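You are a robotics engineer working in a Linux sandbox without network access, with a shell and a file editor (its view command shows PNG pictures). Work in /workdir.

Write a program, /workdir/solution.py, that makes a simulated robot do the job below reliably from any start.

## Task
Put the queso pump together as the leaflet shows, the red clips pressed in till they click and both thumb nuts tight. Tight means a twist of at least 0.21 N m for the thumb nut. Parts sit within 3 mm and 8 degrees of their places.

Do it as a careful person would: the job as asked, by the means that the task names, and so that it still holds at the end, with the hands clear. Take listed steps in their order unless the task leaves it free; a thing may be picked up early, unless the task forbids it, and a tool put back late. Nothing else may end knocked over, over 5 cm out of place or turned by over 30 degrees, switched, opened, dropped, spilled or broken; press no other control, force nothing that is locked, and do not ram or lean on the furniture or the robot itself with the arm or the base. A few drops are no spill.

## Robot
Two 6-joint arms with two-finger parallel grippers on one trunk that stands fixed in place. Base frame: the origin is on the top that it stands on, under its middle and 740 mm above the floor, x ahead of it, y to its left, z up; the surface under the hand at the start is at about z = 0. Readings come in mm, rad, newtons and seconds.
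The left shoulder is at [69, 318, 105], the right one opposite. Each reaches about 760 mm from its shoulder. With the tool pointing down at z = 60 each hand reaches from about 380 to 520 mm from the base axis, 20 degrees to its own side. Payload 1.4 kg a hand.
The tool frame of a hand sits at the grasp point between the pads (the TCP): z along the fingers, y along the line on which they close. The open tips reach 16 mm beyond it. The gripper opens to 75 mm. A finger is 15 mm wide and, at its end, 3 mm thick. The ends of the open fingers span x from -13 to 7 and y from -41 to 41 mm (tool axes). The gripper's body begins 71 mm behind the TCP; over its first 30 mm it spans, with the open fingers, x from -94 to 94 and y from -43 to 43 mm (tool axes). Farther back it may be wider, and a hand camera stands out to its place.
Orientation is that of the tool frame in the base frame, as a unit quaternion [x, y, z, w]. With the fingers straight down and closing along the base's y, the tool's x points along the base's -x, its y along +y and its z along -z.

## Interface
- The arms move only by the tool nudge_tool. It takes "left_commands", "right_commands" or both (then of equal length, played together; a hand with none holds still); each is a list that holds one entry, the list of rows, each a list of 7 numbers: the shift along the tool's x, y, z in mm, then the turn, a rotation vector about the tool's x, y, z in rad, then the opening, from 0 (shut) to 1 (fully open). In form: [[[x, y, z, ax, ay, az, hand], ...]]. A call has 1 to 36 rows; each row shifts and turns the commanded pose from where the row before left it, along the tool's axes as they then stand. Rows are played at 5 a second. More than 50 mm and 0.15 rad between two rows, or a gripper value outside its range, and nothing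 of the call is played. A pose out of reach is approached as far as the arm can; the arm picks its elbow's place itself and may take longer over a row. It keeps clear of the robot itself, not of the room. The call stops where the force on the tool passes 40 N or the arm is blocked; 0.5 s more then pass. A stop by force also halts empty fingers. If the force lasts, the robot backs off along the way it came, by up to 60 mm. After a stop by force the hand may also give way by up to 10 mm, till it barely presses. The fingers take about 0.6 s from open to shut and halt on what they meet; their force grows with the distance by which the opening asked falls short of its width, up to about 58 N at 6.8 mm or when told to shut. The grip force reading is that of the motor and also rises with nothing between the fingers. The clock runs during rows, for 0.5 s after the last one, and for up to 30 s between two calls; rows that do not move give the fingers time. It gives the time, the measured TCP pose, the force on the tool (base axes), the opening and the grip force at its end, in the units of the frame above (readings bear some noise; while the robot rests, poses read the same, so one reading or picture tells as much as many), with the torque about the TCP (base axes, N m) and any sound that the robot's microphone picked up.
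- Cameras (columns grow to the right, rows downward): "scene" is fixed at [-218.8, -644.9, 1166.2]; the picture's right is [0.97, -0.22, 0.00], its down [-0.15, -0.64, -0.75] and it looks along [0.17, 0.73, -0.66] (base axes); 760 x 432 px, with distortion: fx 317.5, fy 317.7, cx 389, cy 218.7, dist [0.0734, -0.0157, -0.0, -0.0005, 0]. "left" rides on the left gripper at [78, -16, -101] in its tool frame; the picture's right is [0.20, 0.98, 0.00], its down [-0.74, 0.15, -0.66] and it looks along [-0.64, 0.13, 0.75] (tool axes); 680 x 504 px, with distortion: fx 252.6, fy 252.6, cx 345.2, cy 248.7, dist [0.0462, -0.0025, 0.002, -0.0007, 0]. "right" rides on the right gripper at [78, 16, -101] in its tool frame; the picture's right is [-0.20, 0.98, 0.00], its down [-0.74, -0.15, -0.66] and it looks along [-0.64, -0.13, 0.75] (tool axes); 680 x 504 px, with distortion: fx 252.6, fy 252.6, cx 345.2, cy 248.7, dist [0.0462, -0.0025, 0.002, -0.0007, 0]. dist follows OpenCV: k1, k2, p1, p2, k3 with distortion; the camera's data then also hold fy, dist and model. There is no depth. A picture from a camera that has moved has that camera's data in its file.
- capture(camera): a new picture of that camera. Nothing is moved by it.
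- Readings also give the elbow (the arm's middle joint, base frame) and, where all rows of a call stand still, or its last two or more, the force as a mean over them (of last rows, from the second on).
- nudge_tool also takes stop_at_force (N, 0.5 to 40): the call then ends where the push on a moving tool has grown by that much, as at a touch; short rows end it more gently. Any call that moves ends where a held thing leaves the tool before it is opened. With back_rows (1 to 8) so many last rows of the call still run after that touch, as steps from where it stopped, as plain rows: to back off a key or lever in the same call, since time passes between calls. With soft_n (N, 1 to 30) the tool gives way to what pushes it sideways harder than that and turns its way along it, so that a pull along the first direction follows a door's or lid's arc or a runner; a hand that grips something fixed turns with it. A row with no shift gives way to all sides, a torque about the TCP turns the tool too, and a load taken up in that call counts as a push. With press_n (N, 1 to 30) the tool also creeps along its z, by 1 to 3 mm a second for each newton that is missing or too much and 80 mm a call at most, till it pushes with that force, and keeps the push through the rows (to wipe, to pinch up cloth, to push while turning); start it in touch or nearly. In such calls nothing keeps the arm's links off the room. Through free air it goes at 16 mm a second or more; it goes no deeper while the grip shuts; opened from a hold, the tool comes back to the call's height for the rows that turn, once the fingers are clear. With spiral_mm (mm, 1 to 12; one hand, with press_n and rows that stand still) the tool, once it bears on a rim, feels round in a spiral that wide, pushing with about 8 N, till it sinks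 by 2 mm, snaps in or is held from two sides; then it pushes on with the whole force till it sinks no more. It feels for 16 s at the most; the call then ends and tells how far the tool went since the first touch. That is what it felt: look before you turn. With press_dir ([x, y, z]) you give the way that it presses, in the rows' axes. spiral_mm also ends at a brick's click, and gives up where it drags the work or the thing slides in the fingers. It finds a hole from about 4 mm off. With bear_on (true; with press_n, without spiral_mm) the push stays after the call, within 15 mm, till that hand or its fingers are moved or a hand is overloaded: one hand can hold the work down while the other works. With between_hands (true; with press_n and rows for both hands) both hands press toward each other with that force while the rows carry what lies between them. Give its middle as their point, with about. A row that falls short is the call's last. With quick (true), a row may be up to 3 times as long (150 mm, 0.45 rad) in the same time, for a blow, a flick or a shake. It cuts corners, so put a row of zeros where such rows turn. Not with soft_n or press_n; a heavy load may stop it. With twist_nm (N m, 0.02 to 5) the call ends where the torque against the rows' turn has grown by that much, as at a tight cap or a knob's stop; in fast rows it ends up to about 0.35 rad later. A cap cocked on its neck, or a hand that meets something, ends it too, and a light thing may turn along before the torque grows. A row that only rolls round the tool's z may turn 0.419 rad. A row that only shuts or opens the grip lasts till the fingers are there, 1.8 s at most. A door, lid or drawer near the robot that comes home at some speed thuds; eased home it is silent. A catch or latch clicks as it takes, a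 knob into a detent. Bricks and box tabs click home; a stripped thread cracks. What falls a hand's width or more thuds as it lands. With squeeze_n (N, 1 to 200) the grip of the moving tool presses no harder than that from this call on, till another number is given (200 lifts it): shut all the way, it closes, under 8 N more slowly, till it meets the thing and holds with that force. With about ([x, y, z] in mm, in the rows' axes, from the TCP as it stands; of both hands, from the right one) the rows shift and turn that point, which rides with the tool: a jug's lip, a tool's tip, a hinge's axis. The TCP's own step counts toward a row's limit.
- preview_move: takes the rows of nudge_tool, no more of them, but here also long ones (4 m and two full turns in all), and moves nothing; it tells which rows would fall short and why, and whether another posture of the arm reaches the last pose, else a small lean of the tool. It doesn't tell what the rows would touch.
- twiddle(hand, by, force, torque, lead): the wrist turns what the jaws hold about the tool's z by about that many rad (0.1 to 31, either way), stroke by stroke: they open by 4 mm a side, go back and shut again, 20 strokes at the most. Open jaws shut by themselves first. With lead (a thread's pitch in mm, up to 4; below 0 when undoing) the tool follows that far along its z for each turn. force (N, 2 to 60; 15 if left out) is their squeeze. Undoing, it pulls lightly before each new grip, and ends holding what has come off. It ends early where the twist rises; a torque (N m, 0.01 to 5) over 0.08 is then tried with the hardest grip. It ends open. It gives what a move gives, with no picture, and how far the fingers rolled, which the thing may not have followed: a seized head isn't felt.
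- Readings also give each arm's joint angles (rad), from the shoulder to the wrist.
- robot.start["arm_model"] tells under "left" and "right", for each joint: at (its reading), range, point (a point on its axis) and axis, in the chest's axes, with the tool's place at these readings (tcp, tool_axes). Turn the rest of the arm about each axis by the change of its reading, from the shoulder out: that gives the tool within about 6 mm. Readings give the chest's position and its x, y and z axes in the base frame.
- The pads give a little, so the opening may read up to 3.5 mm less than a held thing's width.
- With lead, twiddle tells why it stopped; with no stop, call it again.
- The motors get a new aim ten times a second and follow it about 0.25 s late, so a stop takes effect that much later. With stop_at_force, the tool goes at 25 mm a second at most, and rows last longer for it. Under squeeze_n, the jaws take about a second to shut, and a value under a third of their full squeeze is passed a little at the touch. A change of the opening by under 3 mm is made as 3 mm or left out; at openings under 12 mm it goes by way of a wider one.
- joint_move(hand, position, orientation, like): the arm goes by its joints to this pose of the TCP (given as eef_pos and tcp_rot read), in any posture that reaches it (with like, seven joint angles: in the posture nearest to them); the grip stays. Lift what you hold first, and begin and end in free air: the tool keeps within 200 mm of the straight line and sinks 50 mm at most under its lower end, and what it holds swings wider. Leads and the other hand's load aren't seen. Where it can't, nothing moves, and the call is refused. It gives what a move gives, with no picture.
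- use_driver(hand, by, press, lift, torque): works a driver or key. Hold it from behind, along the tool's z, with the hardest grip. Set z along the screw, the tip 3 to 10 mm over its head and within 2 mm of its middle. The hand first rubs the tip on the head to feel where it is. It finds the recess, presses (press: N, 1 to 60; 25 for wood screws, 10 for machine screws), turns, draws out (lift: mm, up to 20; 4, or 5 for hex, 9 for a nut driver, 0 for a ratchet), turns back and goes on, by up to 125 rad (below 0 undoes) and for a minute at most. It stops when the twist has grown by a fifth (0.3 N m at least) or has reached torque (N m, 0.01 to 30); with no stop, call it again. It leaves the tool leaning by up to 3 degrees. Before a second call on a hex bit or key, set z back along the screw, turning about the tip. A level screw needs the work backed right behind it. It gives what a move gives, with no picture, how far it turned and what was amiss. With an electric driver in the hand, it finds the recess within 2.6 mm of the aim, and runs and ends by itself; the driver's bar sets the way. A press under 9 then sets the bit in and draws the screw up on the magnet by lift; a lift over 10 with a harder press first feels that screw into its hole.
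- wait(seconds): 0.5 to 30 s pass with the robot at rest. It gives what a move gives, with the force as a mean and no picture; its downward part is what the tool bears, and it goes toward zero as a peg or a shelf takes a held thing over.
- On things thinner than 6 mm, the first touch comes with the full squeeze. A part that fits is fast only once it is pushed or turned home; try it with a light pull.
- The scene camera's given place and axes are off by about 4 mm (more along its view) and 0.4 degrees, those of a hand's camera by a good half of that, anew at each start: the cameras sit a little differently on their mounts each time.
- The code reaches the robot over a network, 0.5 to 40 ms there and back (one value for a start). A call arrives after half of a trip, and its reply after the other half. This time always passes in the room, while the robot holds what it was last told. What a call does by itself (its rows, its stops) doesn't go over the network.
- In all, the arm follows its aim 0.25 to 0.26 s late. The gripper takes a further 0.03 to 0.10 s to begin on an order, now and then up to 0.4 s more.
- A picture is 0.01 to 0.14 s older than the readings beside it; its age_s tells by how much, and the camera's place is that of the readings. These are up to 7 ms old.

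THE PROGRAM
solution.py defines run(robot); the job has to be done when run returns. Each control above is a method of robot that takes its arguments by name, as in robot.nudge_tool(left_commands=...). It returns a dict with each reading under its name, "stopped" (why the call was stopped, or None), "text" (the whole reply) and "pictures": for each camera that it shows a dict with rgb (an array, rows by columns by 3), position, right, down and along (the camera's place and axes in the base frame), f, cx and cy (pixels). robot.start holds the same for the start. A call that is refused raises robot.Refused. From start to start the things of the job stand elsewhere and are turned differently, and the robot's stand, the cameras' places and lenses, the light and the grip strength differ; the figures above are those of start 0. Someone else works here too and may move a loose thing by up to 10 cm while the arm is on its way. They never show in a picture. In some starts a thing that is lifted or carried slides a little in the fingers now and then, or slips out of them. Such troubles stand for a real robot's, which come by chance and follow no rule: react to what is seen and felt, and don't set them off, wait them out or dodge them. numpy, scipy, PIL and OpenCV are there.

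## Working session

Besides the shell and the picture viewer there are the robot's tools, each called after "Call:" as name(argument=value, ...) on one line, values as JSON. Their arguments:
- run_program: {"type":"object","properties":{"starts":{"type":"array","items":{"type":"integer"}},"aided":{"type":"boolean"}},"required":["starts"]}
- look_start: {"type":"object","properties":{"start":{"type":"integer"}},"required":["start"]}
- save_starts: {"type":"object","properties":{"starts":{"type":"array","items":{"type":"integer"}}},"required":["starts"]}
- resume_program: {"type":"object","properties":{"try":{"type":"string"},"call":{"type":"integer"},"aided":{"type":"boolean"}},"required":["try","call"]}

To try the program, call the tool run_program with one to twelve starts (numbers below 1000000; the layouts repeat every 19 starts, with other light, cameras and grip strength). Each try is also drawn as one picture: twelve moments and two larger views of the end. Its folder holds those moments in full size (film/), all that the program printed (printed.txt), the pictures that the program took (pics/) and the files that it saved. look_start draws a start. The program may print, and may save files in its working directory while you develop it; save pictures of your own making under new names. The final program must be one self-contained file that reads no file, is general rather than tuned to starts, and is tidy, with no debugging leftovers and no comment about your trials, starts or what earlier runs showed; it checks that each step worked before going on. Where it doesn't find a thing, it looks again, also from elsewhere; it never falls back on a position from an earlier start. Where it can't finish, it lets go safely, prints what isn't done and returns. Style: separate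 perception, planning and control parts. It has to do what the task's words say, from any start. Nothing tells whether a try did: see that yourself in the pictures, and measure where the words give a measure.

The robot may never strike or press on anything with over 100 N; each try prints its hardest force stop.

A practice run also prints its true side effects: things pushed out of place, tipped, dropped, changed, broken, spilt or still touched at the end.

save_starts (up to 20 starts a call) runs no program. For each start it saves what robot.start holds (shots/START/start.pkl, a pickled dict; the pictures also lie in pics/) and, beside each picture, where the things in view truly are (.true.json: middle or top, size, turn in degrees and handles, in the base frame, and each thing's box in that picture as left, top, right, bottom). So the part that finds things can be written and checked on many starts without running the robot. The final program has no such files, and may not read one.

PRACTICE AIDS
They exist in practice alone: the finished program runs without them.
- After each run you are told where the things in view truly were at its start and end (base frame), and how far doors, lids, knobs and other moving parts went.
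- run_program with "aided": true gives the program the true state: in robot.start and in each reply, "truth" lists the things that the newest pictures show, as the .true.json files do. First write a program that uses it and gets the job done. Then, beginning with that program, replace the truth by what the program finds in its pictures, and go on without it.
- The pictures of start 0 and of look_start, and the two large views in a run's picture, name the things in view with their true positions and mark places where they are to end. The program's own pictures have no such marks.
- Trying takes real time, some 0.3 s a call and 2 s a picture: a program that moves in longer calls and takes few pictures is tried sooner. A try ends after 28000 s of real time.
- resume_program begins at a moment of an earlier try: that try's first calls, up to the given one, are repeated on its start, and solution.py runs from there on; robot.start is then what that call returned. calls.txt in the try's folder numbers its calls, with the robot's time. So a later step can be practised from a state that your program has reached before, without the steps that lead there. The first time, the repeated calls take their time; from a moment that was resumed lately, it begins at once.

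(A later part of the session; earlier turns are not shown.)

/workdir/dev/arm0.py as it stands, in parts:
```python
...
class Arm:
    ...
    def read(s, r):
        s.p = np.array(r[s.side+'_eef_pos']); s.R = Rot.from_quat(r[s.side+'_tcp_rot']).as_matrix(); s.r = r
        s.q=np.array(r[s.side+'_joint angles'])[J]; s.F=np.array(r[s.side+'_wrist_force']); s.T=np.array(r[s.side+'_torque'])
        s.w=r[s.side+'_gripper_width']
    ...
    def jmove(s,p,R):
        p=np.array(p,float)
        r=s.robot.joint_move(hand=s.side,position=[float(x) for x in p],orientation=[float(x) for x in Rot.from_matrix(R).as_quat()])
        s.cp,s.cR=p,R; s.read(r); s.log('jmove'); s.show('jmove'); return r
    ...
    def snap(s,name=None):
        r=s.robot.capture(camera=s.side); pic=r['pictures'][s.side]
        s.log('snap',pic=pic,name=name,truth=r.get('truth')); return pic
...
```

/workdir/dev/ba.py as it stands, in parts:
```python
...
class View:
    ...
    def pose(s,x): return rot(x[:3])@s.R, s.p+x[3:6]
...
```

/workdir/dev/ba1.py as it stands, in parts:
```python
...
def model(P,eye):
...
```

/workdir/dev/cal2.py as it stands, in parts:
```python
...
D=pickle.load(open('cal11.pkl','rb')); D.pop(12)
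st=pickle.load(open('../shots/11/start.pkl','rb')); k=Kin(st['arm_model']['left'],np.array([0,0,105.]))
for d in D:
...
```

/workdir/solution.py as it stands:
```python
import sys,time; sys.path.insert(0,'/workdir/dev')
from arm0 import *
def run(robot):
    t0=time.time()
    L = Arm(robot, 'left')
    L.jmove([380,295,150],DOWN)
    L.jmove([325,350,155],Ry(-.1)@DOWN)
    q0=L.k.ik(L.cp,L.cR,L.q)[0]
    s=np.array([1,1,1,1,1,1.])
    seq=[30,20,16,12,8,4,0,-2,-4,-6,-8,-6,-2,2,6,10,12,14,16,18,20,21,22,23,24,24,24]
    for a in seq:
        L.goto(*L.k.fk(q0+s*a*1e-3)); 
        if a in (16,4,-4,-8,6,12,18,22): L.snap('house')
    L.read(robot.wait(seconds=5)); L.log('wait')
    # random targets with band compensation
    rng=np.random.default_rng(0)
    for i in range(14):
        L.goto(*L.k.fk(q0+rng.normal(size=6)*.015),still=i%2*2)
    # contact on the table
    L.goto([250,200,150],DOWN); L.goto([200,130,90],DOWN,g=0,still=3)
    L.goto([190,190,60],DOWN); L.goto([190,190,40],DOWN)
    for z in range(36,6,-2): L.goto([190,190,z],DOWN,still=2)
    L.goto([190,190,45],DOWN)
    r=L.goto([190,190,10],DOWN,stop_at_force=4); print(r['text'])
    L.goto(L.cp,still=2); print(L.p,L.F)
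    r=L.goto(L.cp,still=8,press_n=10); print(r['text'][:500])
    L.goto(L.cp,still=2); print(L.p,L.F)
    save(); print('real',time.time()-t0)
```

View /workdir/v.png

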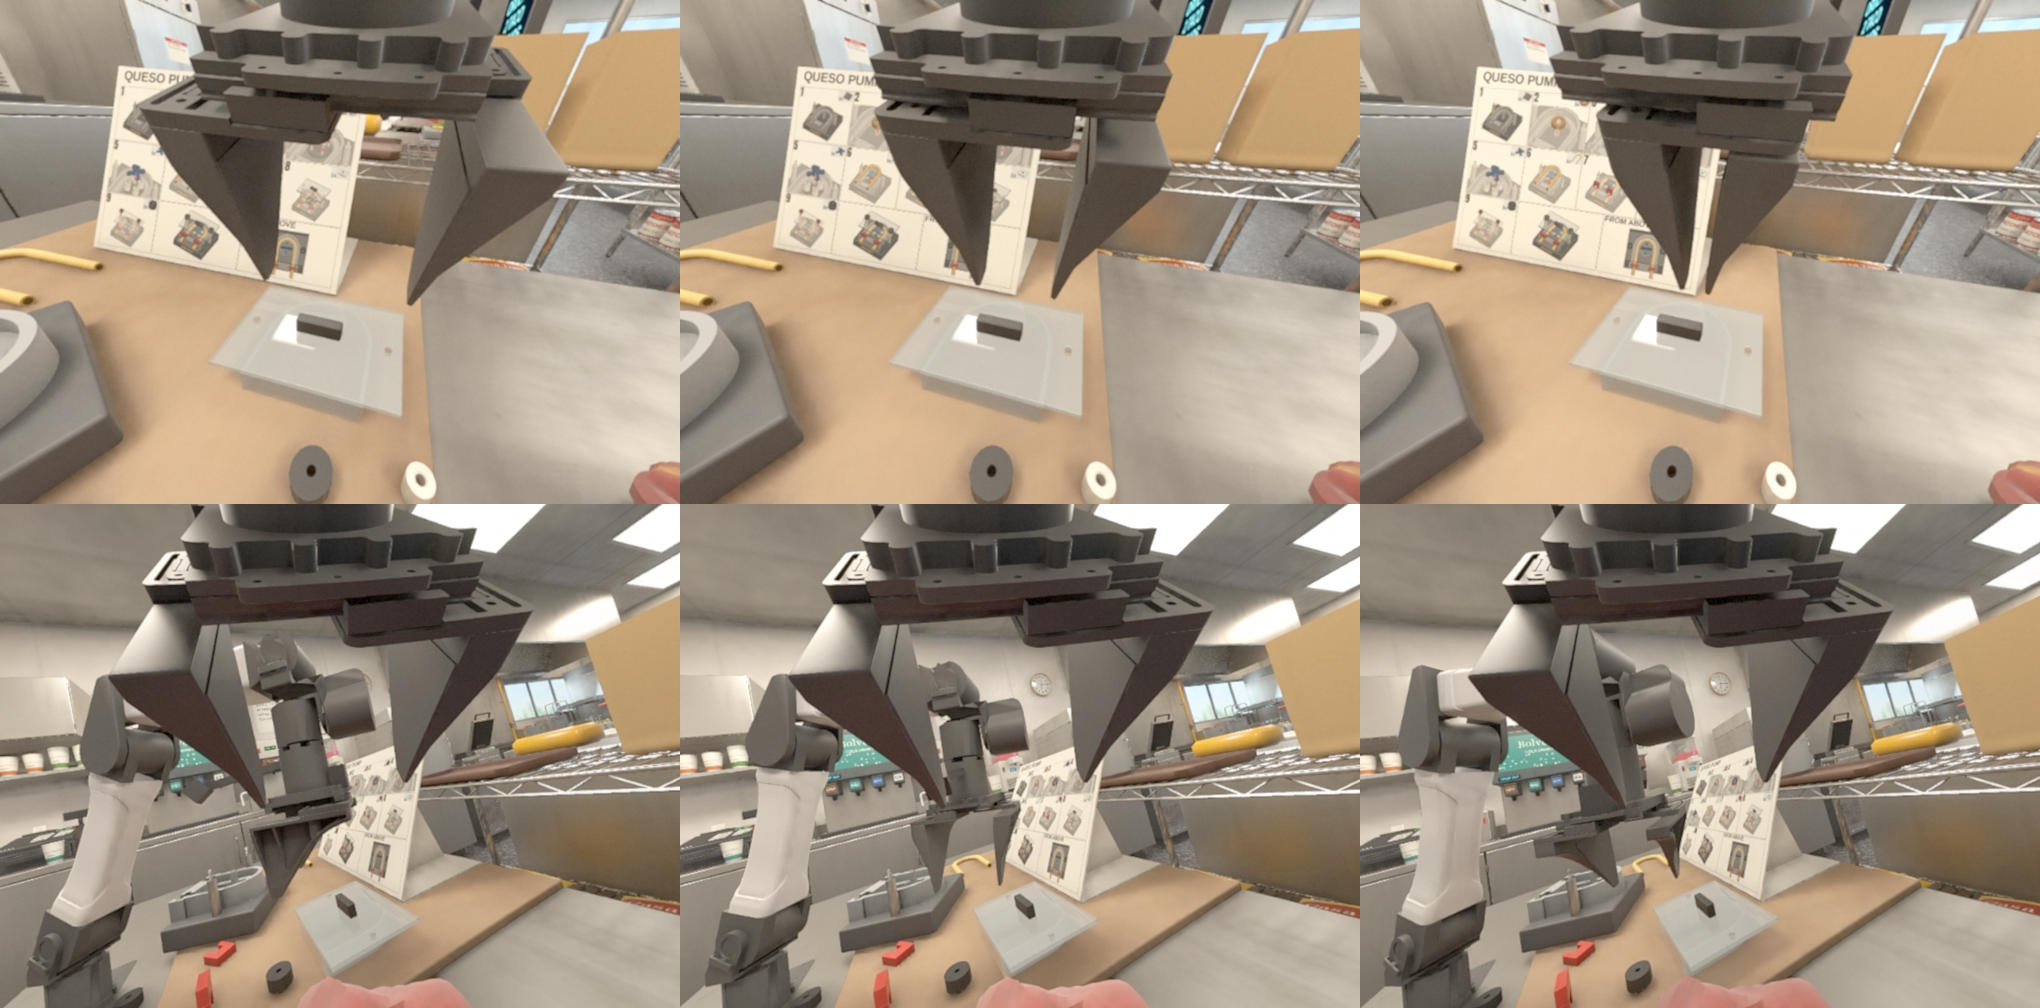

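```bash
mkdir -p /workdir/src; cd /workdir/src
cat > 00_head.py <<'E'
"""Puts the queso pump together with two soft arms and their hand cameras.

Lengths are in mm, angles in rad, and a pose is a 4 x 4 matrix.  The parts of the program:

  Geometry    poses.
  Shapes      the pump's parts, the furniture and the hand, as convex solids with their edges.
  Kinematics  where an arm truly is, given its readings, and how to get it somewhere.
  Perception  finds things in pictures and fits their edges; calibrates the arms on the housing.
  Planning    chooses grasps, places to turn a part over, views and paths that touch nothing.
  Control     plays paths on the soft joints, grips and presses.
  Job         the leaflet's steps, each one checked before the next.
"""
from dataclasses import dataclass, field
from functools import cached_property, lru_cache

import cv2
import numpy as np
from numpy.linalg import norm
from scipy.spatial import ConvexHull
from scipy.spatial.transform import Rotation

DEG = np.pi / 180


class Setback(Exception):
    """A step did not work out; the message says what was seen or felt."""
E
cat > 10_geometry.py <<'E'
# ----------------------------------------------------------------------------------------------
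# Geometry
# ----------------------------------------------------------------------------------------------

X, Y, Z = np.eye(3)


def unit(vectors):
    return vectors / np.maximum(norm(vectors, axis=-1, keepdims=True), 1e-9)


def shift(by):
    """The pose, or stack of poses, that only shifts."""
    by = np.asarray(by, float)
    poses = np.tile(np.eye(4), by.shape[:-1] + (1, 1))
    poses[..., :3, 3] = by
    return poses


def turn(axis, angles=1.0):
    """The pose, or stack of poses, that only turns: by the rotation vectors axis * angles."""
    vectors = np.asarray(axis, float) * np.asarray(angles, float)[..., None]
    poses = shift(np.zeros_like(vectors))
    matrices = Rotation.from_rotvec(vectors.reshape(-1, 3)).as_matrix()
    poses[..., :3, :3] = matrices.reshape(vectors.shape + (3,))
    return poses


def turn_of(poses):
    """The rotation vectors of poses."""
    matrices = poses[..., :3, :3]
    return Rotation.from_matrix(matrices.reshape(-1, 3, 3)).as_rotvec().reshape(matrices.shape[:-1])


def place_of(poses):
    return poses[..., :3, 3]


def tilt_of(poses):
    """How far the z axes of poses lean from straight up."""
    return np.arccos(np.clip(poses[..., 2, 2], -1, 1))


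def yaw_of(poses):
    return np.arctan2(poses[..., 1, 0] - poses[..., 0, 1], poses[..., 0, 0] + poses[..., 1, 1])


def inverse(poses):
    return np.linalg.inv(poses)


def apply(poses, points):
    """Points carried by a pose, or by each pose of a stack."""
    points = np.asarray(points, float)
    if points.ndim == 1:
        return poses[..., :3, :3] @ points + place_of(poses)
    return points @ np.swapaxes(poses[..., :3, :3], -1, -2) + place_of(poses)[..., None, :]


def turn_between(start, end):
    """The shortest turn that takes one direction into another."""
    axis = np.cross(start, end)
    angles = np.arctan2(norm(axis, axis=-1), np.sum(start * end, axis=-1))
    return turn(unit(axis + 1e-7 * Y), angles)


def moved(pose, step, pivot):
    """A pose turned about a point by step[:3] and then shifted by step[3:]."""
    return shift(pivot + step[3:]) @ turn(step[:3]) @ shift(-pivot) @ pose


def step_between(start, end, point):
    """The turn between two poses and the shift of a point that rides with them."""
    return np.concatenate([turn_of(end @ inverse(start)),
                           apply(end, point) - apply(start, point)], axis=-1)


def ring(radius, angles, centre=(0, 0)):
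    return np.asarray(centre) + radius * np.c_[np.cos(angles), np.sin(angles)]


def around(count):
    """Angles spread evenly over a full turn."""
    return np.arange(count) * 2 * np.pi / count


def lifted(outline, z):
    return np.c_[np.asarray(outline, float), np.full(len(outline), float(z))]


def rectangle(x0, x1, y0, y1):
    return np.array([(x0, y0), (x1, y0), (x1, y1), (x0, y1)], float)
E
cat > 20_shapes.py <<'E'
# ----------------------------------------------------------------------------------------------
# Shapes
# ----------------------------------------------------------------------------------------------

class Body:
    """A rigid thing: a union of convex solids, and the lines that a camera sees of it."""

    def __init__(self, spacing=2.5):
        self.spacing = spacing
        self.solids = []
        self.lines = []

    def solid(self, *corners):
        self.solids.append(np.vstack(corners))

    def line(self, start, end, radius=0.0):
        """A sharp edge or, with a radius, the two flanks of a rod with this axis."""
        start, end = np.asarray(start, float), np.asarray(end, float)
        count = max(1, round(norm(end - start) / self.spacing))
        for part in (np.arange(count) + 0.5) / count:
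            for flank in {radius, -radius}:
                self.lines.append([*(start + part * (end - start)), *(end - start) / count, flank])

    def outline(self, corners, z, closed=True):
        corners = lifted(corners, z)
        for start, end in zip(corners, np.roll(corners, -1, 0)[:None if closed else -1]):
            self.line(start, end)

    def arc(self, radius, z, centre=(0, 0), span=2 * np.pi, thickness=0.0):
        """A round edge, or the flanks of a bent rod; its middle lies toward +x."""
        count = max(8, round(radius * span / self.spacing))
        for angle in ((np.arange(count) + 0.5) / count - 0.5) * span:
            along = np.array([-np.sin(angle), np.cos(angle), 0]) * radius * span / count
            for flank in {thickness, -thickness}:
                self.lines.append([*ring(radius, [angle], centre)[0], z, *along, flank])

    def block(self, corners, z0, z1):
        """A prism whose edges are not drawn."""
        self.solid(lifted(corners, z0), lifted(corners, z1))

    def prism(self, corners, z0, z1):
        self.block(corners, z0, z1)
        self.outline(corners, z0)
        self.outline(corners, z1)
        for corner in corners:
            self.line((*corner, z0), (*corner, z1))

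    def cylinder(self, radius, z0, z1, centre=(0, 0), bore=None):
        self.block(ring(radius, around(12 if radius < 9 else 20), centre), z0, z1)
        self.line((*centre, z0), (*centre, z1), radius)
        for z in (z0, z1):
            self.arc(radius, z, centre)
            if bore:
                self.arc(bore, z, centre)

    @cached_property
    def corners(self):
        return np.vstack(self.solids)

    @cached_property
    def middle(self):
        return (self.corners.min(0) + self.corners.max(0)) / 2

    @cached_property
    def radius(self):
        return norm(self.corners - self.middle, axis=1).max()

    @cached_property
    def samples(self):
        return np.array(self.lines)

    @cached_property
    def faces(self):
        """The planes of all solids, and the index at which each solid's planes begin."""
        planes = [np.unique(ConvexHull(s).equations.round(3), axis=0) for s in self.solids]
        return np.vstack(planes).astype('f4'), np.cumsum([0] + [len(p) for p in planes[:-1]])

    def hides(self, points, eye, grown=-0.35):
        """For each point, whether the body stands between it and the eye."""
        planes, firsts = self.faces
        at_point = points.astype('f4') @ planes[:, :3].T + (planes[:, 3] - grown)
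        at_eye = planes[:, :3] @ eye.astype('f4') + (planes[:, 3] - grown)
        crossing = at_point / (at_point - at_eye + 1e-9)
        enters = np.where(at_point > 0, np.where(at_eye > 0, 2, crossing), 0)
        leaves = np.where(at_eye > 0, crossing, 1)
        return (np.maximum.reduceat(enters, firsts, 1) < np.minimum.reduceat(leaves, firsts, 1)).any(1)

    def edges(self, eye):
        """Points on the edges that show from an eye, and the piece of edge each stands for."""
        points, pieces, flank = self.samples[:, :3], self.samples[:, 3:6], self.samples[:, 6:]
        along = unit(pieces)
        toward = eye - points
        toward -= along * np.sum(toward * along, 1, keepdims=True)
        sine = np.clip(flank / (norm(toward, axis=1, keepdims=True) + 1e-6), -1, 1)
        toward = unit(toward)
        points = points + flank * (sine * toward + np.sqrt(1 - sine ** 2) * np.cross(along, toward))
        shown = ~self.hides(points, eye)
        return points[shown], pieces[shown]

    def skin(self, spacing):
        """Points spread over the surface."""
        points = []
        for corners in self.solids:
            for a, b, c in corners[ConvexHull(corners).simplices]:
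                steps = np.linspace(0, 1, 2 + int(2 * max(norm(b - a), norm(c - a)) / spacing))
                s, t = (grid.ravel() for grid in np.meshgrid(steps, steps))
                inside = s + t <= 1.0001
                points.append(a + np.outer(s[inside], b - a) + np.outer(t[inside], c - a))
        points = np.vstack([self.corners] + points)
        return points[np.unique(np.floor(points / spacing), axis=0, return_index=True)[1]]


# The housing's frame lies at the foot of the shaft, with x toward the round end of the race.
FLOOR, LEDGE, RACE_TOP, SHAFT_TOP, POST_TOP, STUD_TOP = 40.0, 58.0, 74.0, 89.3, 98.0, 116.0
CAVITY, RACE_INSIDE, RACE_OUTSIDE = 32.3, 47.65, 56.2
TUBE_BEND, TUBE_LEG = 39.5, 117.5
SLOT_X, POST_Y = -78.0, 72.0
PINS = rectangle(-15, 15, -15, 15)
BOARD_TOP = 12.0


def housing_body():
    body = Body(spacing=3.0)
    front, back, width = -92.15, -63.8, 62.1
    slot0, slot1, channel0, channel1, notch0, notch1 = -84.45, -71.65, 31.85, 47.2, 23.1, 55.9
    body.block(rectangle(-95, 71, -85.5, 85.5), 0, FLOOR - 1.5)
    body.block(rectangle(-93.5, 69.5, -84, 84), 0, FLOOR)
    body.block(rectangle(front, back, -width, width), FLOOR, LEDGE)
    bend = np.linspace(-np.pi / 2, np.pi / 2, 11)
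    for inner, outer, top in ((CAVITY, RACE_OUTSIDE, LEDGE), (RACE_INSIDE, RACE_OUTSIDE, RACE_TOP)):
        for angles in zip(bend, bend[1:]):
            body.block(np.vstack([ring(inner + 0.3, angles), ring(outer, angles)]), FLOOR, top)
        for side in (1, -1):
            body.block(rectangle(back - 1, 1, side * inner, side * outer), FLOOR, top)
    body.block(rectangle(front, back, -notch0, notch0), LEDGE - 1, RACE_TOP)
    for x0, x1 in ((front, slot0), (slot1, back)):
        body.block(rectangle(x0, x1, -channel0, channel0), LEDGE - 1, RACE_TOP)
        for side in (1, -1):
            body.block(rectangle(x0, x1, side * channel1, side * width), LEDGE - 1, RACE_TOP)
    for side in (1, -1):
        mirror = np.array([1, side])
        body.block(rectangle(front, back, notch1, width) * mirror, LEDGE - 1, RACE_TOP)
        wall = [(0, RACE_OUTSIDE), (back, RACE_OUTSIDE), (back, width), (front, width),
                (front, channel1), (slot0, channel1), (slot0, notch1), (slot1, notch1),
                (slot1, RACE_INSIDE), (0, RACE_INSIDE)]
        island = [(front, 0), (front, channel0), (slot0, channel0), (slot0, notch0), (slot1, notch0),
                  (slot1, channel0), (back, channel0), (back, 0)]
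        body.outline(wall * mirror, RACE_TOP, closed=False)
        body.outline(island * mirror, RACE_TOP, closed=False)
        body.line((back, side * CAVITY, LEDGE), (0, side * CAVITY, LEDGE))
        body.line((front, side * channel0, LEDGE), (front, side * channel1, LEDGE))
        for x in (front, back):
            body.line((x, side * width, FLOOR), (x, side * width, RACE_TOP))
        body.cylinder(8, FLOOR, POST_TOP, (0, side * POST_Y))
        body.cylinder(2.55, POST_TOP, STUD_TOP, (0, side * POST_Y))
    for radius, z in ((RACE_OUTSIDE, RACE_TOP), (RACE_INSIDE, RACE_TOP), (CAVITY, LEDGE)):
        body.arc(radius, z, span=np.pi)
    return body


def shaft_body():
    body = Body(spacing=1.8)
    body.prism(rectangle(-5, 5, -5, 5), FLOOR, SHAFT_TOP - 3)
    body.prism(rectangle(-3.5, 3.5, -3.5, 3.5), SHAFT_TOP - 0.8, SHAFT_TOP)
    return body


def ring_body(radius, bore, height):
    body = Body(spacing=1.8)
    body.cylinder(radius, 0, height, bore=bore)
    return body


def rotor_body():
    body = Body(spacing=2.2)
    body.cylinder(29, 0, 4)
    body.cylinder(10.3, 4, 16)
    body.outline(rectangle(-5.6, 5.6, -5.6, 5.6), 16)
    for pin in PINS:
        body.block(ring(2.75, around(8), pin), 4, 32)
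        body.line((*pin, 4), (*pin, 31), 2.75)
        body.arc(1.6, 33.7, pin)
    return body


def retainer_body():
    body = Body(spacing=2.0)
    body.cylinder(11.5, 0, 20)
    for z in (0, 20):
        body.outline(rectangle(-5.3, 5.3, -5.3, 5.3), z)
    for pin in PINS:
        body.cylinder(7.5, 0, 5.6, pin, bore=3.4)
        spoke = apply(turn(Z, np.arctan2(pin[1], pin[0])), lifted(rectangle(9, 17, -4.2, 4.2), 0))
        body.prism(spoke[:, :2], 0, 5.6)
    return body


def tube_body():
    body = Body(spacing=4.0)
    section = ring(7, around(8), (TUBE_BEND, 7))
    section = np.c_[section[:, 0], np.zeros(8), section[:, 1]]
    sections = apply(turn(Z, np.linspace(-np.pi / 2, np.pi / 2, 9)), section)
    sections = [sections[0] - TUBE_LEG * X, *sections, sections[-1] - TUBE_LEG * X]
    for pair in zip(sections, sections[1:]):
        body.solid(*pair)
    body.arc(TUBE_BEND, 7, span=np.pi, thickness=7)
    for y in (TUBE_BEND, -TUBE_BEND):
        body.line((-TUBE_LEG, y, 7), (0, y, 7), 7)
        rim = np.c_[np.full(10, -TUBE_LEG), ring(7.1, around(10), (y, 7))]
        for pair in zip(rim, np.roll(rim, 1, 0)):
            body.line(*pair)
    return body


def clip_body():
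    """Stands on its legs, which lie apart along y."""
    body = Body(spacing=2.0)
    body.block(rectangle(-6, 6, -16, 16), 15, 33)
    half = np.array([(16, 33), (16, 1.5), (14.5, 0), (8, 0), (8, 15)])
    profile = np.vstack([half, half[::-1] * (-1, 1)])
    for side in (1, -1):
        leg = np.vstack([half * (side, 1), [(side * 8, 33)]])
        body.solid(*(np.c_[np.full(len(leg), x), leg] for x in (-6, 6)))
    for start, end in zip(profile, np.roll(profile, -1, 0)):
        body.line((-6, *start), (6, *start))
        for x in (-6, 6):
            body.line((x, *start), (x, *end))
    return body


def cover_body():
    body = Body(spacing=3.5)
    body.prism(rectangle(-60, 60, -86, 86), 24, 28)
    body.prism(rectangle(-5.4, 5.4, -23.4, 23.4), 28, 46)
    bend = ring(56, np.linspace(-np.pi / 2, np.pi / 2, 9))
    body.block(np.vstack([bend, [(-60, 56), (-60, -56)]]), 0, 24)
    for y in (POST_Y, -POST_Y):
        body.arc(3.75, 28, (0, y))
    return body


def nut_body():
    """Stands on its collar."""
    body = Body(spacing=1.8)
    body.cylinder(15, 5, 18, bore=3.2)
    body.cylinder(8, 0, 5, bore=3.2)
    return body


def board_body():
    body = Body(spacing=12.0)
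    corners = rectangle(-270, 270, -330, 330)
    body.block(corners, 0, BOARD_TOP)
    body.outline(corners, BOARD_TOP)
    return body


def leaflet_body():
    """A wedge with the frame at the middle of its lower front edge, cut into level strips."""
    body = Body(spacing=12.0)
    steps = np.linspace(0, 1, 21)
    for near, far in zip(steps, steps[1:]):
        strip = rectangle(193 * near, 193, -210, 210)
        body.solid(lifted(strip[:, :2], 265 * near), lifted(rectangle(193 * far, 194, -210, 210), 265 * far))
    face = np.array([(0, -210, 0), (0, 210, 0), (193, 210, 265), (193, -210, 265)])
    for pair in zip(face, np.roll(face, 1, 0)):
        body.line(*pair)
    return body


HOUSING, SHAFT, BOARD, LEAFLET = housing_body(), shaft_body(), board_body(), leaflet_body()

FULL_OPENING = 75.0
FINGERTIP = np.array([-1.0, 0.0, 16.0])
# A finger's sections in the tool frame: z, least and greatest x, thickness.
FINGER = ((16, -7, 5, 3), (0, -15, 7.5, 5.5), (-12, -21, 9, 8), (-30, -34, 10, 16.5),
          (-50, -48, 10, 27), (-62, -66, 10, 29))


def fingers_body(opening, sections=FINGER):
    body = Body()
    for side in (1, -1):
        cuts = [lifted(rectangle(x0, x1, side * opening / 2, side * (opening / 2 + thick)), z)
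                for z, x0, x1, thick in sections]
        for pair in zip(cuts, cuts[1:]):
            body.solid(*pair)
    return body


@lru_cache(maxsize=None)
def hand_body(opening, sections=FINGER):
    """The fingers, their slides and the gripper's body."""
    body = fingers_body(opening, sections)
    body.block(rectangle(-92, 10, -opening / 2 - 29, opening / 2 + 29), -71, -62)
    body.block(rectangle(-94, 6, -45, 45), -105, -71)
    body.block(ring(33, around(12), (-44, 0)), -195, -105)
    return body
E
cat > 30_kinematics.py <<'E'
# ----------------------------------------------------------------------------------------------
# Kinematics
# ----------------------------------------------------------------------------------------------

# An arm with its upper arm upright and the tool straight ahead: each joint's axis and its
# place from the joint before.  All angles in this program count from that posture.
AXES = (Z, Y, Y, Y, Z, X)
LINKS = np.array([(0, 0, 0), (20, 0, 105), (0, 0, 264), (245, 0, 60), (74, 0, 0), (0, 0, 0)], float)
TOOL = shift((166.3, 0, -44)) @ turn(Y, np.pi / 2)
UPRIGHT_READING = np.array([0, 0, np.pi / 2, 0, np.pi / 2, 0])
READ_JOINTS = [0, 1, 3, 4, 5, 6]
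MIRROR = {'left': np.array([-1, 1, 1, 1, 1, -1]), 'right': np.array([1, 1, 1, 1, -1, 1])}
FOOT = {'left': np.array([60.0, 300.0, 0.0]), 'right': np.array([60.0, -300.0, 0.0])}
# The weight of each link in N, and its middle in that link's frame.
WEIGHTS = ((1, 14.4, (0, 0, 132)), (2, 9.6, (122, 0, 30)), (3, 4.6, (37, 0, 20)),
           (4, 3.9, (35, 0, 0)), (5, 6.9, (66, 0, 0)))
STIFFNESS = np.array([80.0, 80.0, 80.0, 10.0, 10.0, 10.0])
DOWN = turn(Y, np.pi)


def link_frames(joints):
    """The frames of the six links and of the tool, from the arm's foot."""
    frames, frame = [], np.eye(4)
    for index, (axis, link) in enumerate(zip(AXES, LINKS)):
        frame = frame @ shift(link) @ turn(axis, joints[..., index])
        frames.append(frame)
    return frames + [frame @ TOOL]


def joints_for(tools):
    """The angles that put the tool at poses taken from the arm's foot; NaN where too far."""
    hands = tools @ inverse(TOOL)
    x, y, z = np.moveaxis(place_of(hands), -1, 0)
    swing = np.arctan2(y, x)
    wrist = turn(Z, -swing) @ hands
    pitch = np.arctan2(-wrist[..., 2, 0], wrist[..., 0, 0]) % (2 * np.pi)
    pitch = np.where(pitch > 1.25 * np.pi, pitch - 2 * np.pi, pitch)
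    out = np.hypot(x, y) - LINKS[1, 0] - LINKS[4, 0] * np.cos(pitch)
    up = z - LINKS[1, 2] + LINKS[4, 0] * np.sin(pitch)
    upper, fore, span = norm(LINKS[2]), norm(LINKS[3]), np.hypot(out, up)
    with np.errstate(invalid='ignore'):
        shoulder = np.arctan2(out, up) - np.arccos((upper ** 2 + span ** 2 - fore ** 2) / (2 * upper * span))
        elbow = np.arccos((span ** 2 - upper ** 2 - fore ** 2) / (2 * upper * fore))
    elbow = elbow - np.arctan2(LINKS[3, 0], LINKS[3, 2])
    return np.stack([swing, shoulder, elbow, pitch - shoulder - elbow,
                     np.arcsin(np.clip(wrist[..., 1, 0], -1, 1)),
                     np.arctan2(-wrist[..., 1, 2], wrist[..., 1, 1])], axis=-1)


def jacobian(joints):
    """How the tool turns (rows 0 to 2) and shifts (rows 3 to 5) with each joint."""
    frames = link_frames(joints)
    axes = np.array([frame[:3, :3] @ axis for frame, axis in zip(frames, AXES)])
    return np.c_[axes, np.cross(axes, place_of(frames[6]) - place_of(np.array(frames[:6])))].T


def gravity_torques(joints):
    """What the arm's own weight puts on each joint, in N m."""
    frames = link_frames(joints)
    torques = np.zeros(np.shape(joints))
    for link, weight, middle in WEIGHTS:
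        for index in range(1, link + 1):
            lever = apply(frames[link], middle) - place_of(frames[index])
            axis = frames[index][..., :3, :3] @ AXES[index]
            torques[..., index] += np.sum(np.cross(lever, -weight * Z) * axis, -1) / 1000
    return torques


class ArmModel:
    """One arm, with the errors that lie between its motors' readings and its true pose.

    The errors are: each joint's zero (6), the foot's place (3), the turn and the shift of the
    camera's mount (6), each joint's give under load (6) and its play (6).
    """

    USUAL = np.r_[np.zeros(21), np.full(6, 0.15 * DEG)]
    SPREAD = np.r_[np.full(6, 3 * DEG), np.full(3, 8.0), np.full(3, 0.3 * DEG), np.full(3, 1.5),
                   np.array([0.1, 0.5, 0.5, 2, 2, 2]) * 1e-3, np.full(6, 0.1 * DEG)]

    def __init__(self, side, ranges, mount):
        self.side, self.mount = side, mount
        limits = (np.array(ranges)[READ_JOINTS].T - UPRIGHT_READING) * MIRROR[side]
        self.low, self.high = limits.min(0), limits.max(0)
        self.errors = self.USUAL.copy()

    @property
    def foot(self):
        return FOOT[self.side] + self.errors[6:9]

    @property
    def camera(self):
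        """The camera's pose in the tool frame."""
        return moved(self.mount, self.errors[9:15], place_of(self.mount))

    def slip(self, joints, heading):
        """True angles less read ones, after the motors last went the way of heading (-1 to 1)."""
        load = gravity_torques(joints)
        slack = np.clip(load / 0.05 - heading, -1, 1)
        return self.errors[:6] + self.errors[15:21] * load + self.errors[21:] * slack

    def tool(self, joints):
        return shift(self.foot) @ link_frames(joints)[6]

    def solve(self, tools):
        return joints_for(shift(-self.foot) @ tools)

    def room(self, joints):
        """How far true angles stay from the nearest limit; below zero if out of reach."""
        zero = self.errors[:6]
        room = np.minimum(joints - self.low - np.maximum(zero, 0), self.high + np.minimum(zero, 0) - joints)
        return np.nan_to_num(room.min(-1), nan=-1.0)

    def raised(self, joints, height):
        """The posture with the tool higher by so much and the wrist's joints as they were."""
        joints = joints.copy()
        for _ in range(4):
            joints[1:3] += np.linalg.lstsq(jacobian(joints)[3:, 1:3], height / 4 * Z, rcond=None)[0]
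        return joints
E
cat > ../build.py <<'E'
"""joins src/*.py into one program; with a name, appends that development hook"""
import glob,sys
code='\n\n'.join(open(f).read().rstrip()+'\n' for f in sorted(glob.glob('/workdir/src/[0-9]*.py')))
open('/workdir/dev/pump.py','w').write(code)
if len(sys.argv)>1:
    if sys.argv[1]=='final': open('/workdir/solution.py','w').write(code)
    else: open('/workdir/solution.py','w').write("import os\nos.environ['OMP_NUM_THREADS']='1'\n"+code+'\n\n'+open(f'/workdir/dev/{sys.argv[1]}.py').read())
E
cd ..; python3 build.py; cat > /tmp/a.py <<'E'
import sys,time; sys.path.insert(0,'/workdir/dev')
t=time.time()
from pump import *; import pickle
print(time.time()-t)
np.set_printoptions(precision=3,suppress=True,linewidth=170)
for s in (0,3,15,11):
  st=pickle.load(open(f'/workdir/shots/{s}/start.pkl','rb'))
  for side in ('left','right'):
    q=(np.array(st[side+'_joint angles'])[READ_JOINTS]-UPRIGHT_READING)*MIRROR[side]
    m=ArmModel(side,st['arm_model'][side]['range'],np.eye(4)); T=m.tool(q)
    pic=st['pictures'][side]; C=shift(pic['position']); C[:3,:3]=np.array([pic['right'],pic['down'],pic['along']]).T
    print(place_of(T)-st[side+'_eef_pos'],m.solve(T)-q,m.room(q),place_of(inverse(T)@C),gravity_torques(q))
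print(m.low,m.high)
q=np.random.uniform(m.low,m.high,(10000,6)); t=time.time(); T=m.tool(q); q2=m.solve(T); print(time.time()-t,(abs(q2-q).max(1)<1e-6).mean())
t=time.time(); e=HOUSING.edges(np.array([-100,0,250.])); print(time.time()-t); t=time.time(); e=HOUSING.edges(np.array([-100,0,250.])); print(time.time()-t,len(e[0]),len(HOUSING.samples),len(HOUSING.faces[0]))
E
OMP_NUM_THREADS=1 python3 /tmp/a.py
```

```text
0.6745514869689941
[ 0.172 -0.316 -0.134] [ 0. -0.  0.  0.  0.  0.] 0.17988999999999988 [  78.202  -15.453 -100.134] [ 0.     8.151  5.204  0.118  0.005 -0.   ]
[ 0.067  0.284 -0.206] [-0. -0. -0.  0.  0. -0.] 0.11488999999999994 [  78.373   16.318 -101.382] [ 0.     8.855  5.142  0.065 -0.006  0.   ]
[ 0.011 -0.038  0.329] [ 0.  0. -0. -0.  0.  0.] 0.20289000000000001 [ 78.583 -16.72  -99.8  ] [ 0.     5.436  5.173  0.082  0.003 -0.   ]
[-0.097 -0.031 -0.306] [ 0.  0. -0.  0. -0.  0.] 0.12088999999999994 [  78.304   16.263 -101.357] [ 0.     8.776  5.155  0.079 -0.007 -0.   ]
[-0.403 -0.12  -0.076] [ 0.  0. -0.  0. -0.  0.] 0.21289000000000002 [  78.266  -15.546 -100.022] [ 0.     7.767  5.166  0.076 -0.008  0.   ]
[0.306 0.25  0.227] [-0.  0. -0.  0.  0. -0.] 0.11888999999999994 [  78.103   16.151 -101.092] [ 0.     8.843  5.146  0.068 -0.007 -0.   ]
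[-0.059 -0.015  0.416] [-0. -0.  0. -0.  0. -0.] 0.15888999999999998 [ 77.812 -15.679 -99.572] [ 0.     8.763  5.173  0.087  0.009 -0.   ]
[ 0.209  0.207 -0.082] [ 0.  0. -0.  0.  0.  0.] 0.12789000000000006 [  78.284   16.407 -101.459] [ 0.     8.86   5.162  0.085 -0.006 -0.   ]
[-2.583 -1.536 -1.536 -1.536 -1.536 -2.059] [3.019 2.059 1.484 1.536 1.536 2.059]
0.01937079429626465 0.7324
0.007976055145263672
0.0024216175079345703 607 663 272
```

```bash
cd /workdir/src
cat > 50_terrain.py <<'E'
# ----------------------------------------------------------------------------------------------
# Planning: free space and paths
# ----------------------------------------------------------------------------------------------

class Terrain:
    """The height of everything that a hand must stay above, on a grid of 1 mm."""

    CORNER = np.array([-250.0, -950.0])
    CELLS = (1100, 1900)

    def __init__(self, level=0.0):
        self.heights = np.full(self.CELLS, level, 'f4')
        self.widened = {}

    def add(self, body, pose):
        for corners in body.solids:
            corners = apply(pose, corners)
            self.add_prism(corners[:, :2], corners[:, 2].max())

    def add_disc(self, centre, radius, top):
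        self.add_prism(ring(radius, around(16), centre[:2]), top)

    def add_prism(self, corners, top):
        cells = corners - self.CORNER - 0.5
        low = np.clip(cells.min(0).astype(int) - 1, 0, self.CELLS)
        high = np.clip(cells.max(0).astype(int) + 3, 0, self.CELLS)
        window = self.heights[low[0]:high[0], low[1]:high[1]]
        if window.size:
            outline = cv2.convexHull(np.round((cells - low)[:, ::-1] * 16).astype('i4'))
            np.maximum(window, cv2.fillConvexPoly(np.zeros_like(window), outline, float(top), shift=4), out=window)

    def height_near(self, points, radius):
        """The greatest height within a radius of each point."""
        cell = 1 if radius < 5 else 2 if radius < 14 else 5
        if radius not in self.widened:
            pooled = cv2.dilate(self.heights, np.ones((cell, cell)), anchor=(0, 0))[::cell, ::cell]
            size = 2 * round(radius / cell) + 1
            self.widened[radius] = cv2.dilate(pooled, cv2.getStructuringElement(cv2.MORPH_ELLIPSE, (size, size)))
        heights = self.widened[radius]
        rows, columns = (np.clip(((points[..., axis] - self.CORNER[axis]) / cell).astype('i4'), 0, size - 1)
                         for axis, size in enumerate(heights.shape))
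        return heights[rows, columns]

    def clears(self, points, beside, above):
        """Whether all points of each set keep these gaps."""
        return (points[..., 2] > self.height_near(points, beside) + above).all(-1)


@lru_cache(maxsize=None)
def hand_points(side, opening):
    """Points on a hand: close together on the ends of the fingers, farther apart on the rest."""
    ends = fingers_body(opening, FINGER[:4]).skin(3.0)
    rest = hand_body(opening, FINGER[3:])
    camera = Body()
    lens = np.array([78, -16 if side == 'left' else 16, -101])
    housing = np.vstack([lifted(rectangle(-21, 21, -21, 21), z) for z in (0, -23)])
    camera.solid(apply(shift(lens) @ turn(Y, -40 * DEG), housing), lifted(rectangle(0, 6, -20, 20), -110))
    return ends.astype('f4'), np.vstack([rest.skin(12.0), camera.skin(12.0)]).astype('f4')


class Navigator:
    """Tells for one arm which postures are free, and finds paths between them."""

    TRANSIT = 14
    RISE = 10.0

    def __init__(self, model, terrain):
        self.model, self.terrain = model, terrain

    def free(self, joints, opening, gap, above=None, load=None):
        """For each posture, whether the hand and the points of its load keep a gap to all else."""
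        above = gap if above is None else above
        frames = [(shift(self.model.foot) @ frame).astype('f4') for frame in link_frames(joints)]
        wrist = np.stack([apply(frames[2], (150, 0, 40)), place_of(frames[3]), place_of(frames[4]),
                          apply(frames[4], (0, 0, 55))], axis=1)
        ends, rest = hand_points(self.model.side, round(opening))
        free = self.terrain.clears(wrist, 50, 45)
        for points, beside, over in ((rest, gap + 6, above + 2), (ends, gap, above), (load, gap + 2, above)):
            if points is not None and free.any():
                turns = np.swapaxes(frames[6][free, :3, :3], 1, 2)
                points = points.astype('f4') @ turns + frames[6][free, None, :3, 3]
                free[free] = self.terrain.clears(points, beside, over)
        if free.any():
            on_upper_arm = apply(inverse(frames[1][free]) @ frames[6][free], rest[::3])
            on_upper_arm[..., 2] -= np.clip(on_upper_arm[..., 2], 0, LINKS[2, 2])
            free[free] = norm(on_upper_arm, axis=-1).min(-1) > 55
        return free

    def in_reach(self, joints, room=0.05):
        """Whether postures keep off the joints' limits, and the wrist off the arm's own axis."""
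        with np.errstate(invalid='ignore'):
            pitches = np.cumsum(joints[..., 1:4], -1)
            out = (LINKS[1, 0] + LINKS[2, 2] * np.sin(pitches[..., 0]) + LINKS[3, 0] * np.cos(pitches[..., 1])
                   + LINKS[3, 2] * np.sin(pitches[..., 1]) + LINKS[4, 0] * np.cos(pitches[..., 2]))
            return (self.model.room(joints) > room) & (out > 45) & (joints[..., 2] > -1.05)

    def ascent(self, joints, opening, load):
        """Postures that lead straight up from one until there is room to travel."""
        path = [joints]
        while len(path) < 30 and not self.free(path[-1][None], opening, self.TRANSIT, load=load)[0]:
            tool = self.model.tool(path[-1])
            higher = self.model.solve(shift(self.RISE * way_up(tool)) @ tool)
            path.append(higher if self.in_reach(higher, 0.02) else self.model.raised(path[-1], self.RISE))
        return path

    def passable(self, path, opening, load):
        postures = between(np.array(path), 0.04)
        return (self.model.room(postures) > 0).all() and self.free(postures, opening, self.TRANSIT - 4, load=load).all()

    def route(self, start, goal, opening, load=None):
        """A path of postures that rises from the start and comes straight down on the goal."""
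        up, down = self.ascent(start, opening, load), self.ascent(goal, opening, load)
        for vias in self.detours(up[-1], down[-1]):
            if self.passable([up[-1], *vias, down[-1]], opening, load):
                return np.array(up + vias + down[::-1])
        raise Setback('no free path for the ' + self.model.side + ' arm')

    def detours(self, start, goal):
        """Ever longer ways round whatever lies between two postures."""
        yield []
        for height in (25, 50, 80, 120, 170):
            first, middle, last = (self.model.raised(q, height) for q in (start, (start + goal) / 2, goal))
            yield from ([middle], [first], [last], [first, last], [first, middle, last])
        chance = np.random.default_rng(0)
        for _ in range(300):
            aloft = np.array([0, -0.3, 0.2, 1.1, 0, 0]) + chance.normal(0, 0.3, 6)
            first, last = (np.r_[q[0], aloft[1:5], q[5]] for q in (start, goal))
            lift = chance.uniform(0, 80)
            yield [self.model.raised(start, lift), first, last, self.model.raised(goal, lift)]


def way_up(tools):
    """The steepest direction in which fingers can leave what lies between them."""
    closing = tools[..., :3, 1]
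    return unit(Z - closing * closing[..., 2:])


def between(path, step):
    """A path of postures with more of them put in, so that no joint moves by more than a step."""
    lengths = np.r_[0, np.cumsum(np.abs(np.diff(path, axis=0)).max(1))]
    return along(path, lengths, np.union1d(lengths, np.arange(0, lengths[-1], step)))


def along(path, lengths, stations):
    return np.column_stack([np.interp(stations, lengths, angles) for angles in path.T])
E
cat > 70_control.py <<'E'
# ----------------------------------------------------------------------------------------------
# Control
# ----------------------------------------------------------------------------------------------

class Arm:
    """Drives one arm along true joint angles, making up for its errors and its friction."""

    LAG = np.array([4.0, 8.5, 8.0, 9.5, 9.0, 7.5]) * 1e-3      # behind the command, from friction
    DRAG = np.array([0, 0, 0, 0.09, 0.09, 0.09])               # s that the wrist trails the rest
    ROW_TIME, MOST_ROWS = 0.2, 36

    def __init__(self, robot, side):
        self.robot, self.side = robot, side
        start = robot.start
        tool = shift(start[side + '_eef_pos'])
        tool[:3, :3] = Rotation.from_quat(start[side + '_tcp_rot']).as_matrix()
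        mount = inverse(tool) @ stated_pose(start['pictures'][side])
        self.model = ArmModel(side, start['arm_model'][side]['range'], mount)
        self.opening = FULL_OPENING
        self.read(start)
        self.trust_reading()

    def read(self, reply):
        """Takes the motors' angles from a reply, sharpened by the finer reading of the TCP."""
        angles = np.array(reply[self.side + '_joint angles'])[READ_JOINTS]
        angles = (angles - UPRIGHT_READING) * MIRROR[self.side]
        miss = reply[self.side + '_eef_pos'] - FOOT[self.side] - place_of(link_frames(angles)[6])
        rates = jacobian(angles)[3:]
        self.motors = angles + np.linalg.solve(rates.T @ rates + 170 ** 2 * np.eye(6), rates.T @ miss)
        self.width = reply[self.side + '_gripper_width']
        self.force = np.array(reply[self.side + '_wrist_force'])
        self.reply = reply

    def trust_reading(self):
        """Takes the arm to be commanded to where it is."""
        self.command = self.motors.copy()
        self.aim, self.aimed_heading = self.joints, np.zeros(6)

    @property
    def heading(self):
        return np.clip((self.command - self.motors) / self.LAG, -1, 1)

    @property
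    def joints(self):
        return self.motors + self.model.slip(self.motors, self.heading)

    @property
    def tool(self):
        return self.model.tool(self.joints)

    def picture(self):
        shot = self.robot.capture(camera=self.side)['pictures'][self.side]
        return Picture(shot, self.model, self.motors, self.heading, self.width)

    def send(self, rows, **options):
        self.read(self.robot.nudge_tool(**{self.side + '_commands': [rows]}, **options))
        return self.reply['stopped'] or ('fell short' if 'out of reach' in self.reply['text'] else None)

    def rows_to(self, commands):
        """The rows that take the commanded pose through these postures."""
        tools = link_frames(np.vstack([self.command, commands]))[6]
        rows = []
        for step in inverse(tools[:-1]) @ tools[1:]:
            count = int(max(norm(place_of(step)) / 49, norm(turn_of(step)) / 0.148)) + 1
            part = turn_of(step) / count
            for index in range(count):
                by = apply(turn(part, -index), place_of(step) / count)
                rows.append([*map(float, by), *map(float, part), self.opening / FULL_OPENING])
        return rows

    def commands_for(self, postures, lead):
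        """Motor commands that bring the true angles through postures, one in each row's time."""
        steps = np.diff(np.vstack([self.aim, postures]), axis=0)
        headings = []
        for step in steps:
            self.aimed_heading = np.clip(self.aimed_heading + step / 0.003, -1, 1)
            headings.append(self.aimed_heading)
        self.aim, headings = postures[-1], np.array(headings)
        commands = postures - self.model.slip(postures - self.model.errors[:6], headings) + self.LAG * headings
        return commands + lead * self.DRAG * np.vstack([steps[1:], np.zeros(6)]) / self.ROW_TIME

    def play(self, postures, lead=False, rest=0):
        """Goes through postures, one to a row, then rests for some rows."""
        commands = self.commands_for(np.array(postures), lead)
        commands = np.vstack([commands] + [commands[-1]] * rest)
        rows = self.rows_to(np.clip(commands, self.model.low + 0.004, self.model.high - 0.004))
        self.command = np.clip(commands[-1], self.model.low + 0.004, self.model.high - 0.004)
        for first in range(0, len(rows), self.MOST_ROWS):
            trouble = self.send(rows[first:first + self.MOST_ROWS])
            if trouble:
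                self.find_command()
                raise Setback(f'the {self.side} arm was stopped: {trouble}')

    def follow(self, path, speed=1.0, rest=0):
        """Goes along a path, easing in and out; speed is a share of the greatest."""
        path = between(np.vstack([self.aim, path]), 0.03)
        if len(path) > 1:
            tools = link_frames(path)[6]
            steps = inverse(tools[:-1]) @ tools[1:]
            rows = np.max([norm(place_of(steps), axis=1) / 42, norm(turn_of(steps), axis=1) / 0.125,
                           np.abs(np.diff(path, axis=0)).max(1) / 0.17], axis=0) / speed
            lengths = np.r_[0, np.cumsum(rows)]
            count = np.arange(1, int(lengths[-1]) + 4)
            paces = np.minimum(np.minimum(count, count[::-1]) / 3, 1)
            path = along(path, lengths, np.cumsum(paces) / paces.sum() * lengths[-1])
        self.play(path, rest=rest)

    def find_command(self):
        """After a stop the command is unknown: rises a little and sets it anew."""
        rise = link_frames(self.motors)[6][2, :3] * 6
        self.send([[*map(float, rise), 0, 0, 0, self.opening / FULL_OPENING]] * 3)
        self.anchor()

    def anchor(self):
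        """Commands the arm to where it is read to be."""
        here = self.motors
        tool = shift(FOOT[self.side]) @ link_frames(here)[6]
        try:
            self.read(self.robot.joint_move(
                hand=self.side, position=place_of(tool).tolist(),
                orientation=Rotation.from_matrix(tool[:3, :3]).as_quat().tolist(),
                like=[float(angle) for angle in self.reply[self.side + '_joint angles']]))
        except self.robot.Refused:
            pass
        self.trust_reading()
        self.command = here

    def grip(self, opening, squeeze=None):
        """Opens the fingers to a width or, with a squeeze in N, shuts them on what lies between."""
        self.opening = float(np.clip(opening, 0, FULL_OPENING))
        self.send(self.rows_to([self.command] * 2), **({'squeeze_n': squeeze} if squeeze else {}))
E
cat > 40_picture.py <<'E'
# ----------------------------------------------------------------------------------------------
# Perception: pictures and edges
# ----------------------------------------------------------------------------------------------

def stated_pose(shot):
    """The pose of a camera as the robot states it."""
    pose = shift(shot['position'])
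    left, _, right = np.linalg.svd(np.array([shot['right'], shot['down'], shot['along']], float).T)
    pose[:3, :3] = left @ right
    return pose


class Picture:
    """A picture with its lens; one from a hand also keeps the readings of that moment."""

    def __init__(self, shot, arm=None, motors=None, heading=None, opening=None):
        self.rgb = np.asarray(shot['rgb'])
        self.size = np.array(self.rgb.shape[1::-1])
        self.focus = np.array([shot['f'], shot.get('fy', shot['f'])], float)
        self.centre = np.array([shot['cx'], shot['cy']], float)
        self.distortion = np.array(shot.get('dist', np.zeros(5)), float)
        self.stated = stated_pose(shot)
        self.arm, self.motors, self.heading, self.opening = arm, motors, heading, opening
E
cd ..; cat > dev/rec.py <<'E'
"""development: records every call and reply"""
import pickle,time,os
class Rec:
    def __init__(s,robot):
        s.r=robot; s.start=robot.start; s.Refused=robot.Refused; s.calls=[]; s.f=open('rec.pkl','wb'); pickle.dump(('start',{},robot.start),s.f); s.t0=time.time(); s.n=0
    def __getattr__(s,name):
        fn=getattr(s.r,name)
        def call(**kw):
            t=time.time(); s.n+=1
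            try: r=fn(**kw)
            except s.Refused as e:
                pickle.dump((name,kw,('refused',str(e))),s.f); s.f.flush(); raise
            s.__dict__['wait_time']=s.__dict__.get('wait_time',0)+time.time()-t
            pickle.dump((name,kw,r),s.f); s.f.flush(); return r
        return call
def load(path):
    out=[]
    with open(path,'rb') as f:
        while True:
            try: out.append(pickle.load(f))
            except EOFError: return out
E
cat > dev/h_collect.py <<'E'
import sys,pickle,time; sys.path.insert(0,'/workdir/dev')
from rec import Rec
def run(robot):
    robot=Rec(robot); t0=time.time()
    tr=robot.start['truth']; tr=tr if isinstance(tr,list) else tr
    pickle.dump(tr,open('truth.pkl','wb'))
    txt=repr(tr)
    things=tr if isinstance(tr,list) else [t for v in tr.values() for t in v]
    h=[t for t in things if 'housing' in t['name']][0]; print(h)
    hp=np.array(h.get('middle') or h.get('top'),float)
    arms={s:Arm(robot,s) for s in ('left','right')}; pics=[]
    def terrain(side):
        t=Terrain(135); t.add(LEAFLET,shift((495,350 if hp[1]>200 else 0,12))); t.add(LEAFLET,shift((495,350 if hp[1]>200 else -50,12)))
        t.add_disc(np.zeros(2),40,700); t.add_disc(np.array([272,(350 if hp[1]>200 else -50)-497]),110,150)
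        o=arms['left' if side=='right' else 'right']
        for f in link_frames(o.joints): t.add_disc(place_of(f)+o.model.foot,70,500)
        return t
    sides=['left'] if hp[1]>200 else ['left','right']
    for side in sides:
        a=arms[side]; nav=Navigator(a.model,terrain(side))
        a.follow(nav.ascent(a.aim,75,None)); a.anchor()
        by=350 if hp[1]>200 else -50 if hp[1]<0 else 50
        lo,hi=np.clip([np.arctan2(by-330-FOOT[side][1],130),np.arctan2(by+330-FOOT[side][1],130)],-65*DEG,65*DEG)
        n=int(np.ceil((hi-lo)/(33*DEG)))+1; az=np.linspace(lo,hi,n)
        if abs(a.aim[0]-hi)<abs(a.aim[0]-lo): az=az[::-1]
        for roll,azs in ((1,az),(-1,az[::-1])):
            for z in azs:
                T=shift(a.model.foot)@turn(Z,z)@shift((240,0,200))@turn(Y,-14*DEG)@turn(Z,roll*np.pi/2)@DOWN
                q=a.model.solve(T)
                if not(nav.in_reach(q) and nav.free(q[None],75,14)[0]): print('skip',side,roll,z); continue
                a.follow(nav.route(a.aim,q,75),rest=2); p=a.picture(); p.tag='fan'; pics.append(p)
        cand=[]
        for yaw in around(12):
            for ty in (-35,-20,-5,10,25):
                for tx in (-25,0,25):
                    for d in (190,250):
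                        R=turn(Z,yaw)@turn(Y,ty*DEG)@turn(X,tx*DEG)@DOWN
                        cand.append(shift(np.r_[hp[:2],85])@R@shift(-place_of(a.model.mount)-d*np.array([-np.sin(.26),0,np.cos(.26)])))
        Q=a.model.solve(np.array(cand)); Q=Q[nav.in_reach(Q,.08)]; Q=Q[nav.free(Q,75,14)]
        w=np.array([2,2,2,2,2,.7]); ch=[a.aim]
        for i in range(9): ch.append(Q[np.min([norm((Q-c)*w,axis=1) for c in ch],0).argmax()])
        ch=ch[1:]
        while ch:
            q=ch.pop(int(np.argmin([np.abs(c-a.aim).max() for c in ch])))
            try: a.follow(nav.route(a.aim,q,75),rest=2)
            except Setback as e: print(e); continue
            p=a.picture(); p.tag='ring'; p.aim=a.aim; p.command=a.command; pics.append(p)
        q=np.array([0.7 if side=='left' else -0.7,-0.55,0.55,1.1,0,0]); a.follow(nav.route(a.aim,q,75))
    pickle.dump([dict(p.__dict__,arm=p.arm.side) for p in pics],open('pics.pkl','wb'))
    print(len(pics),'pictures; sim',a.reply['time'],'real',time.time()-t0,'waited',robot.wait_time)
E
python3 build.py h_collect; cat shots/0/pics/000_scene.true.json | head -c 900
```

```text
{"time_s": 0.0, "things": [{"name": "pump housing", "centre": [325.0, 350.0, 70.0], "size": [172.0, 166.0, 116.0], "yaw": -90.0, "tilt": 0, "foot_top_z": [12.0, 128.0], "box": [430, 223, 475, 266]}, {"name": "bronze bush", "centre": [160.0, 583.0, 13.0], "size": [36.0, 34.0, 9.0], "yaw": 63.0, "tilt": 33, "foot_top_z": [-3.0, 30.0]}, {"name": "black rotor", "centre": [311.0, 500.0, 29.0], "size": [58.0, 58.0, 34.0], "yaw": -90.0, "tilt": 0, "foot_top_z": [12.0, 46.0], "box": [433, 223, 444, 234]}, {"name": "white roller", "centre": [249.0, 519.0, 22.0], "size": [19.0, 18.0, 20.0], "yaw": -78.0, "tilt": 0, "foot_top_z": [12.0, 32.0]}, {"name": "white roller",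 "centre": [147.0, 673.0, 9.0], "size": [19.0, 18.0, 20.0], "yaw": 85.0, "tilt": 90, "foot_top_z": [0.0, 18.0]}, {"name": "white roller", "centre": [145.0, 81.0, 10.0], "size": [19.0, 18.0, 20.0], "yaw": 92.0, "tilt": 0, "foot_top_z":
```

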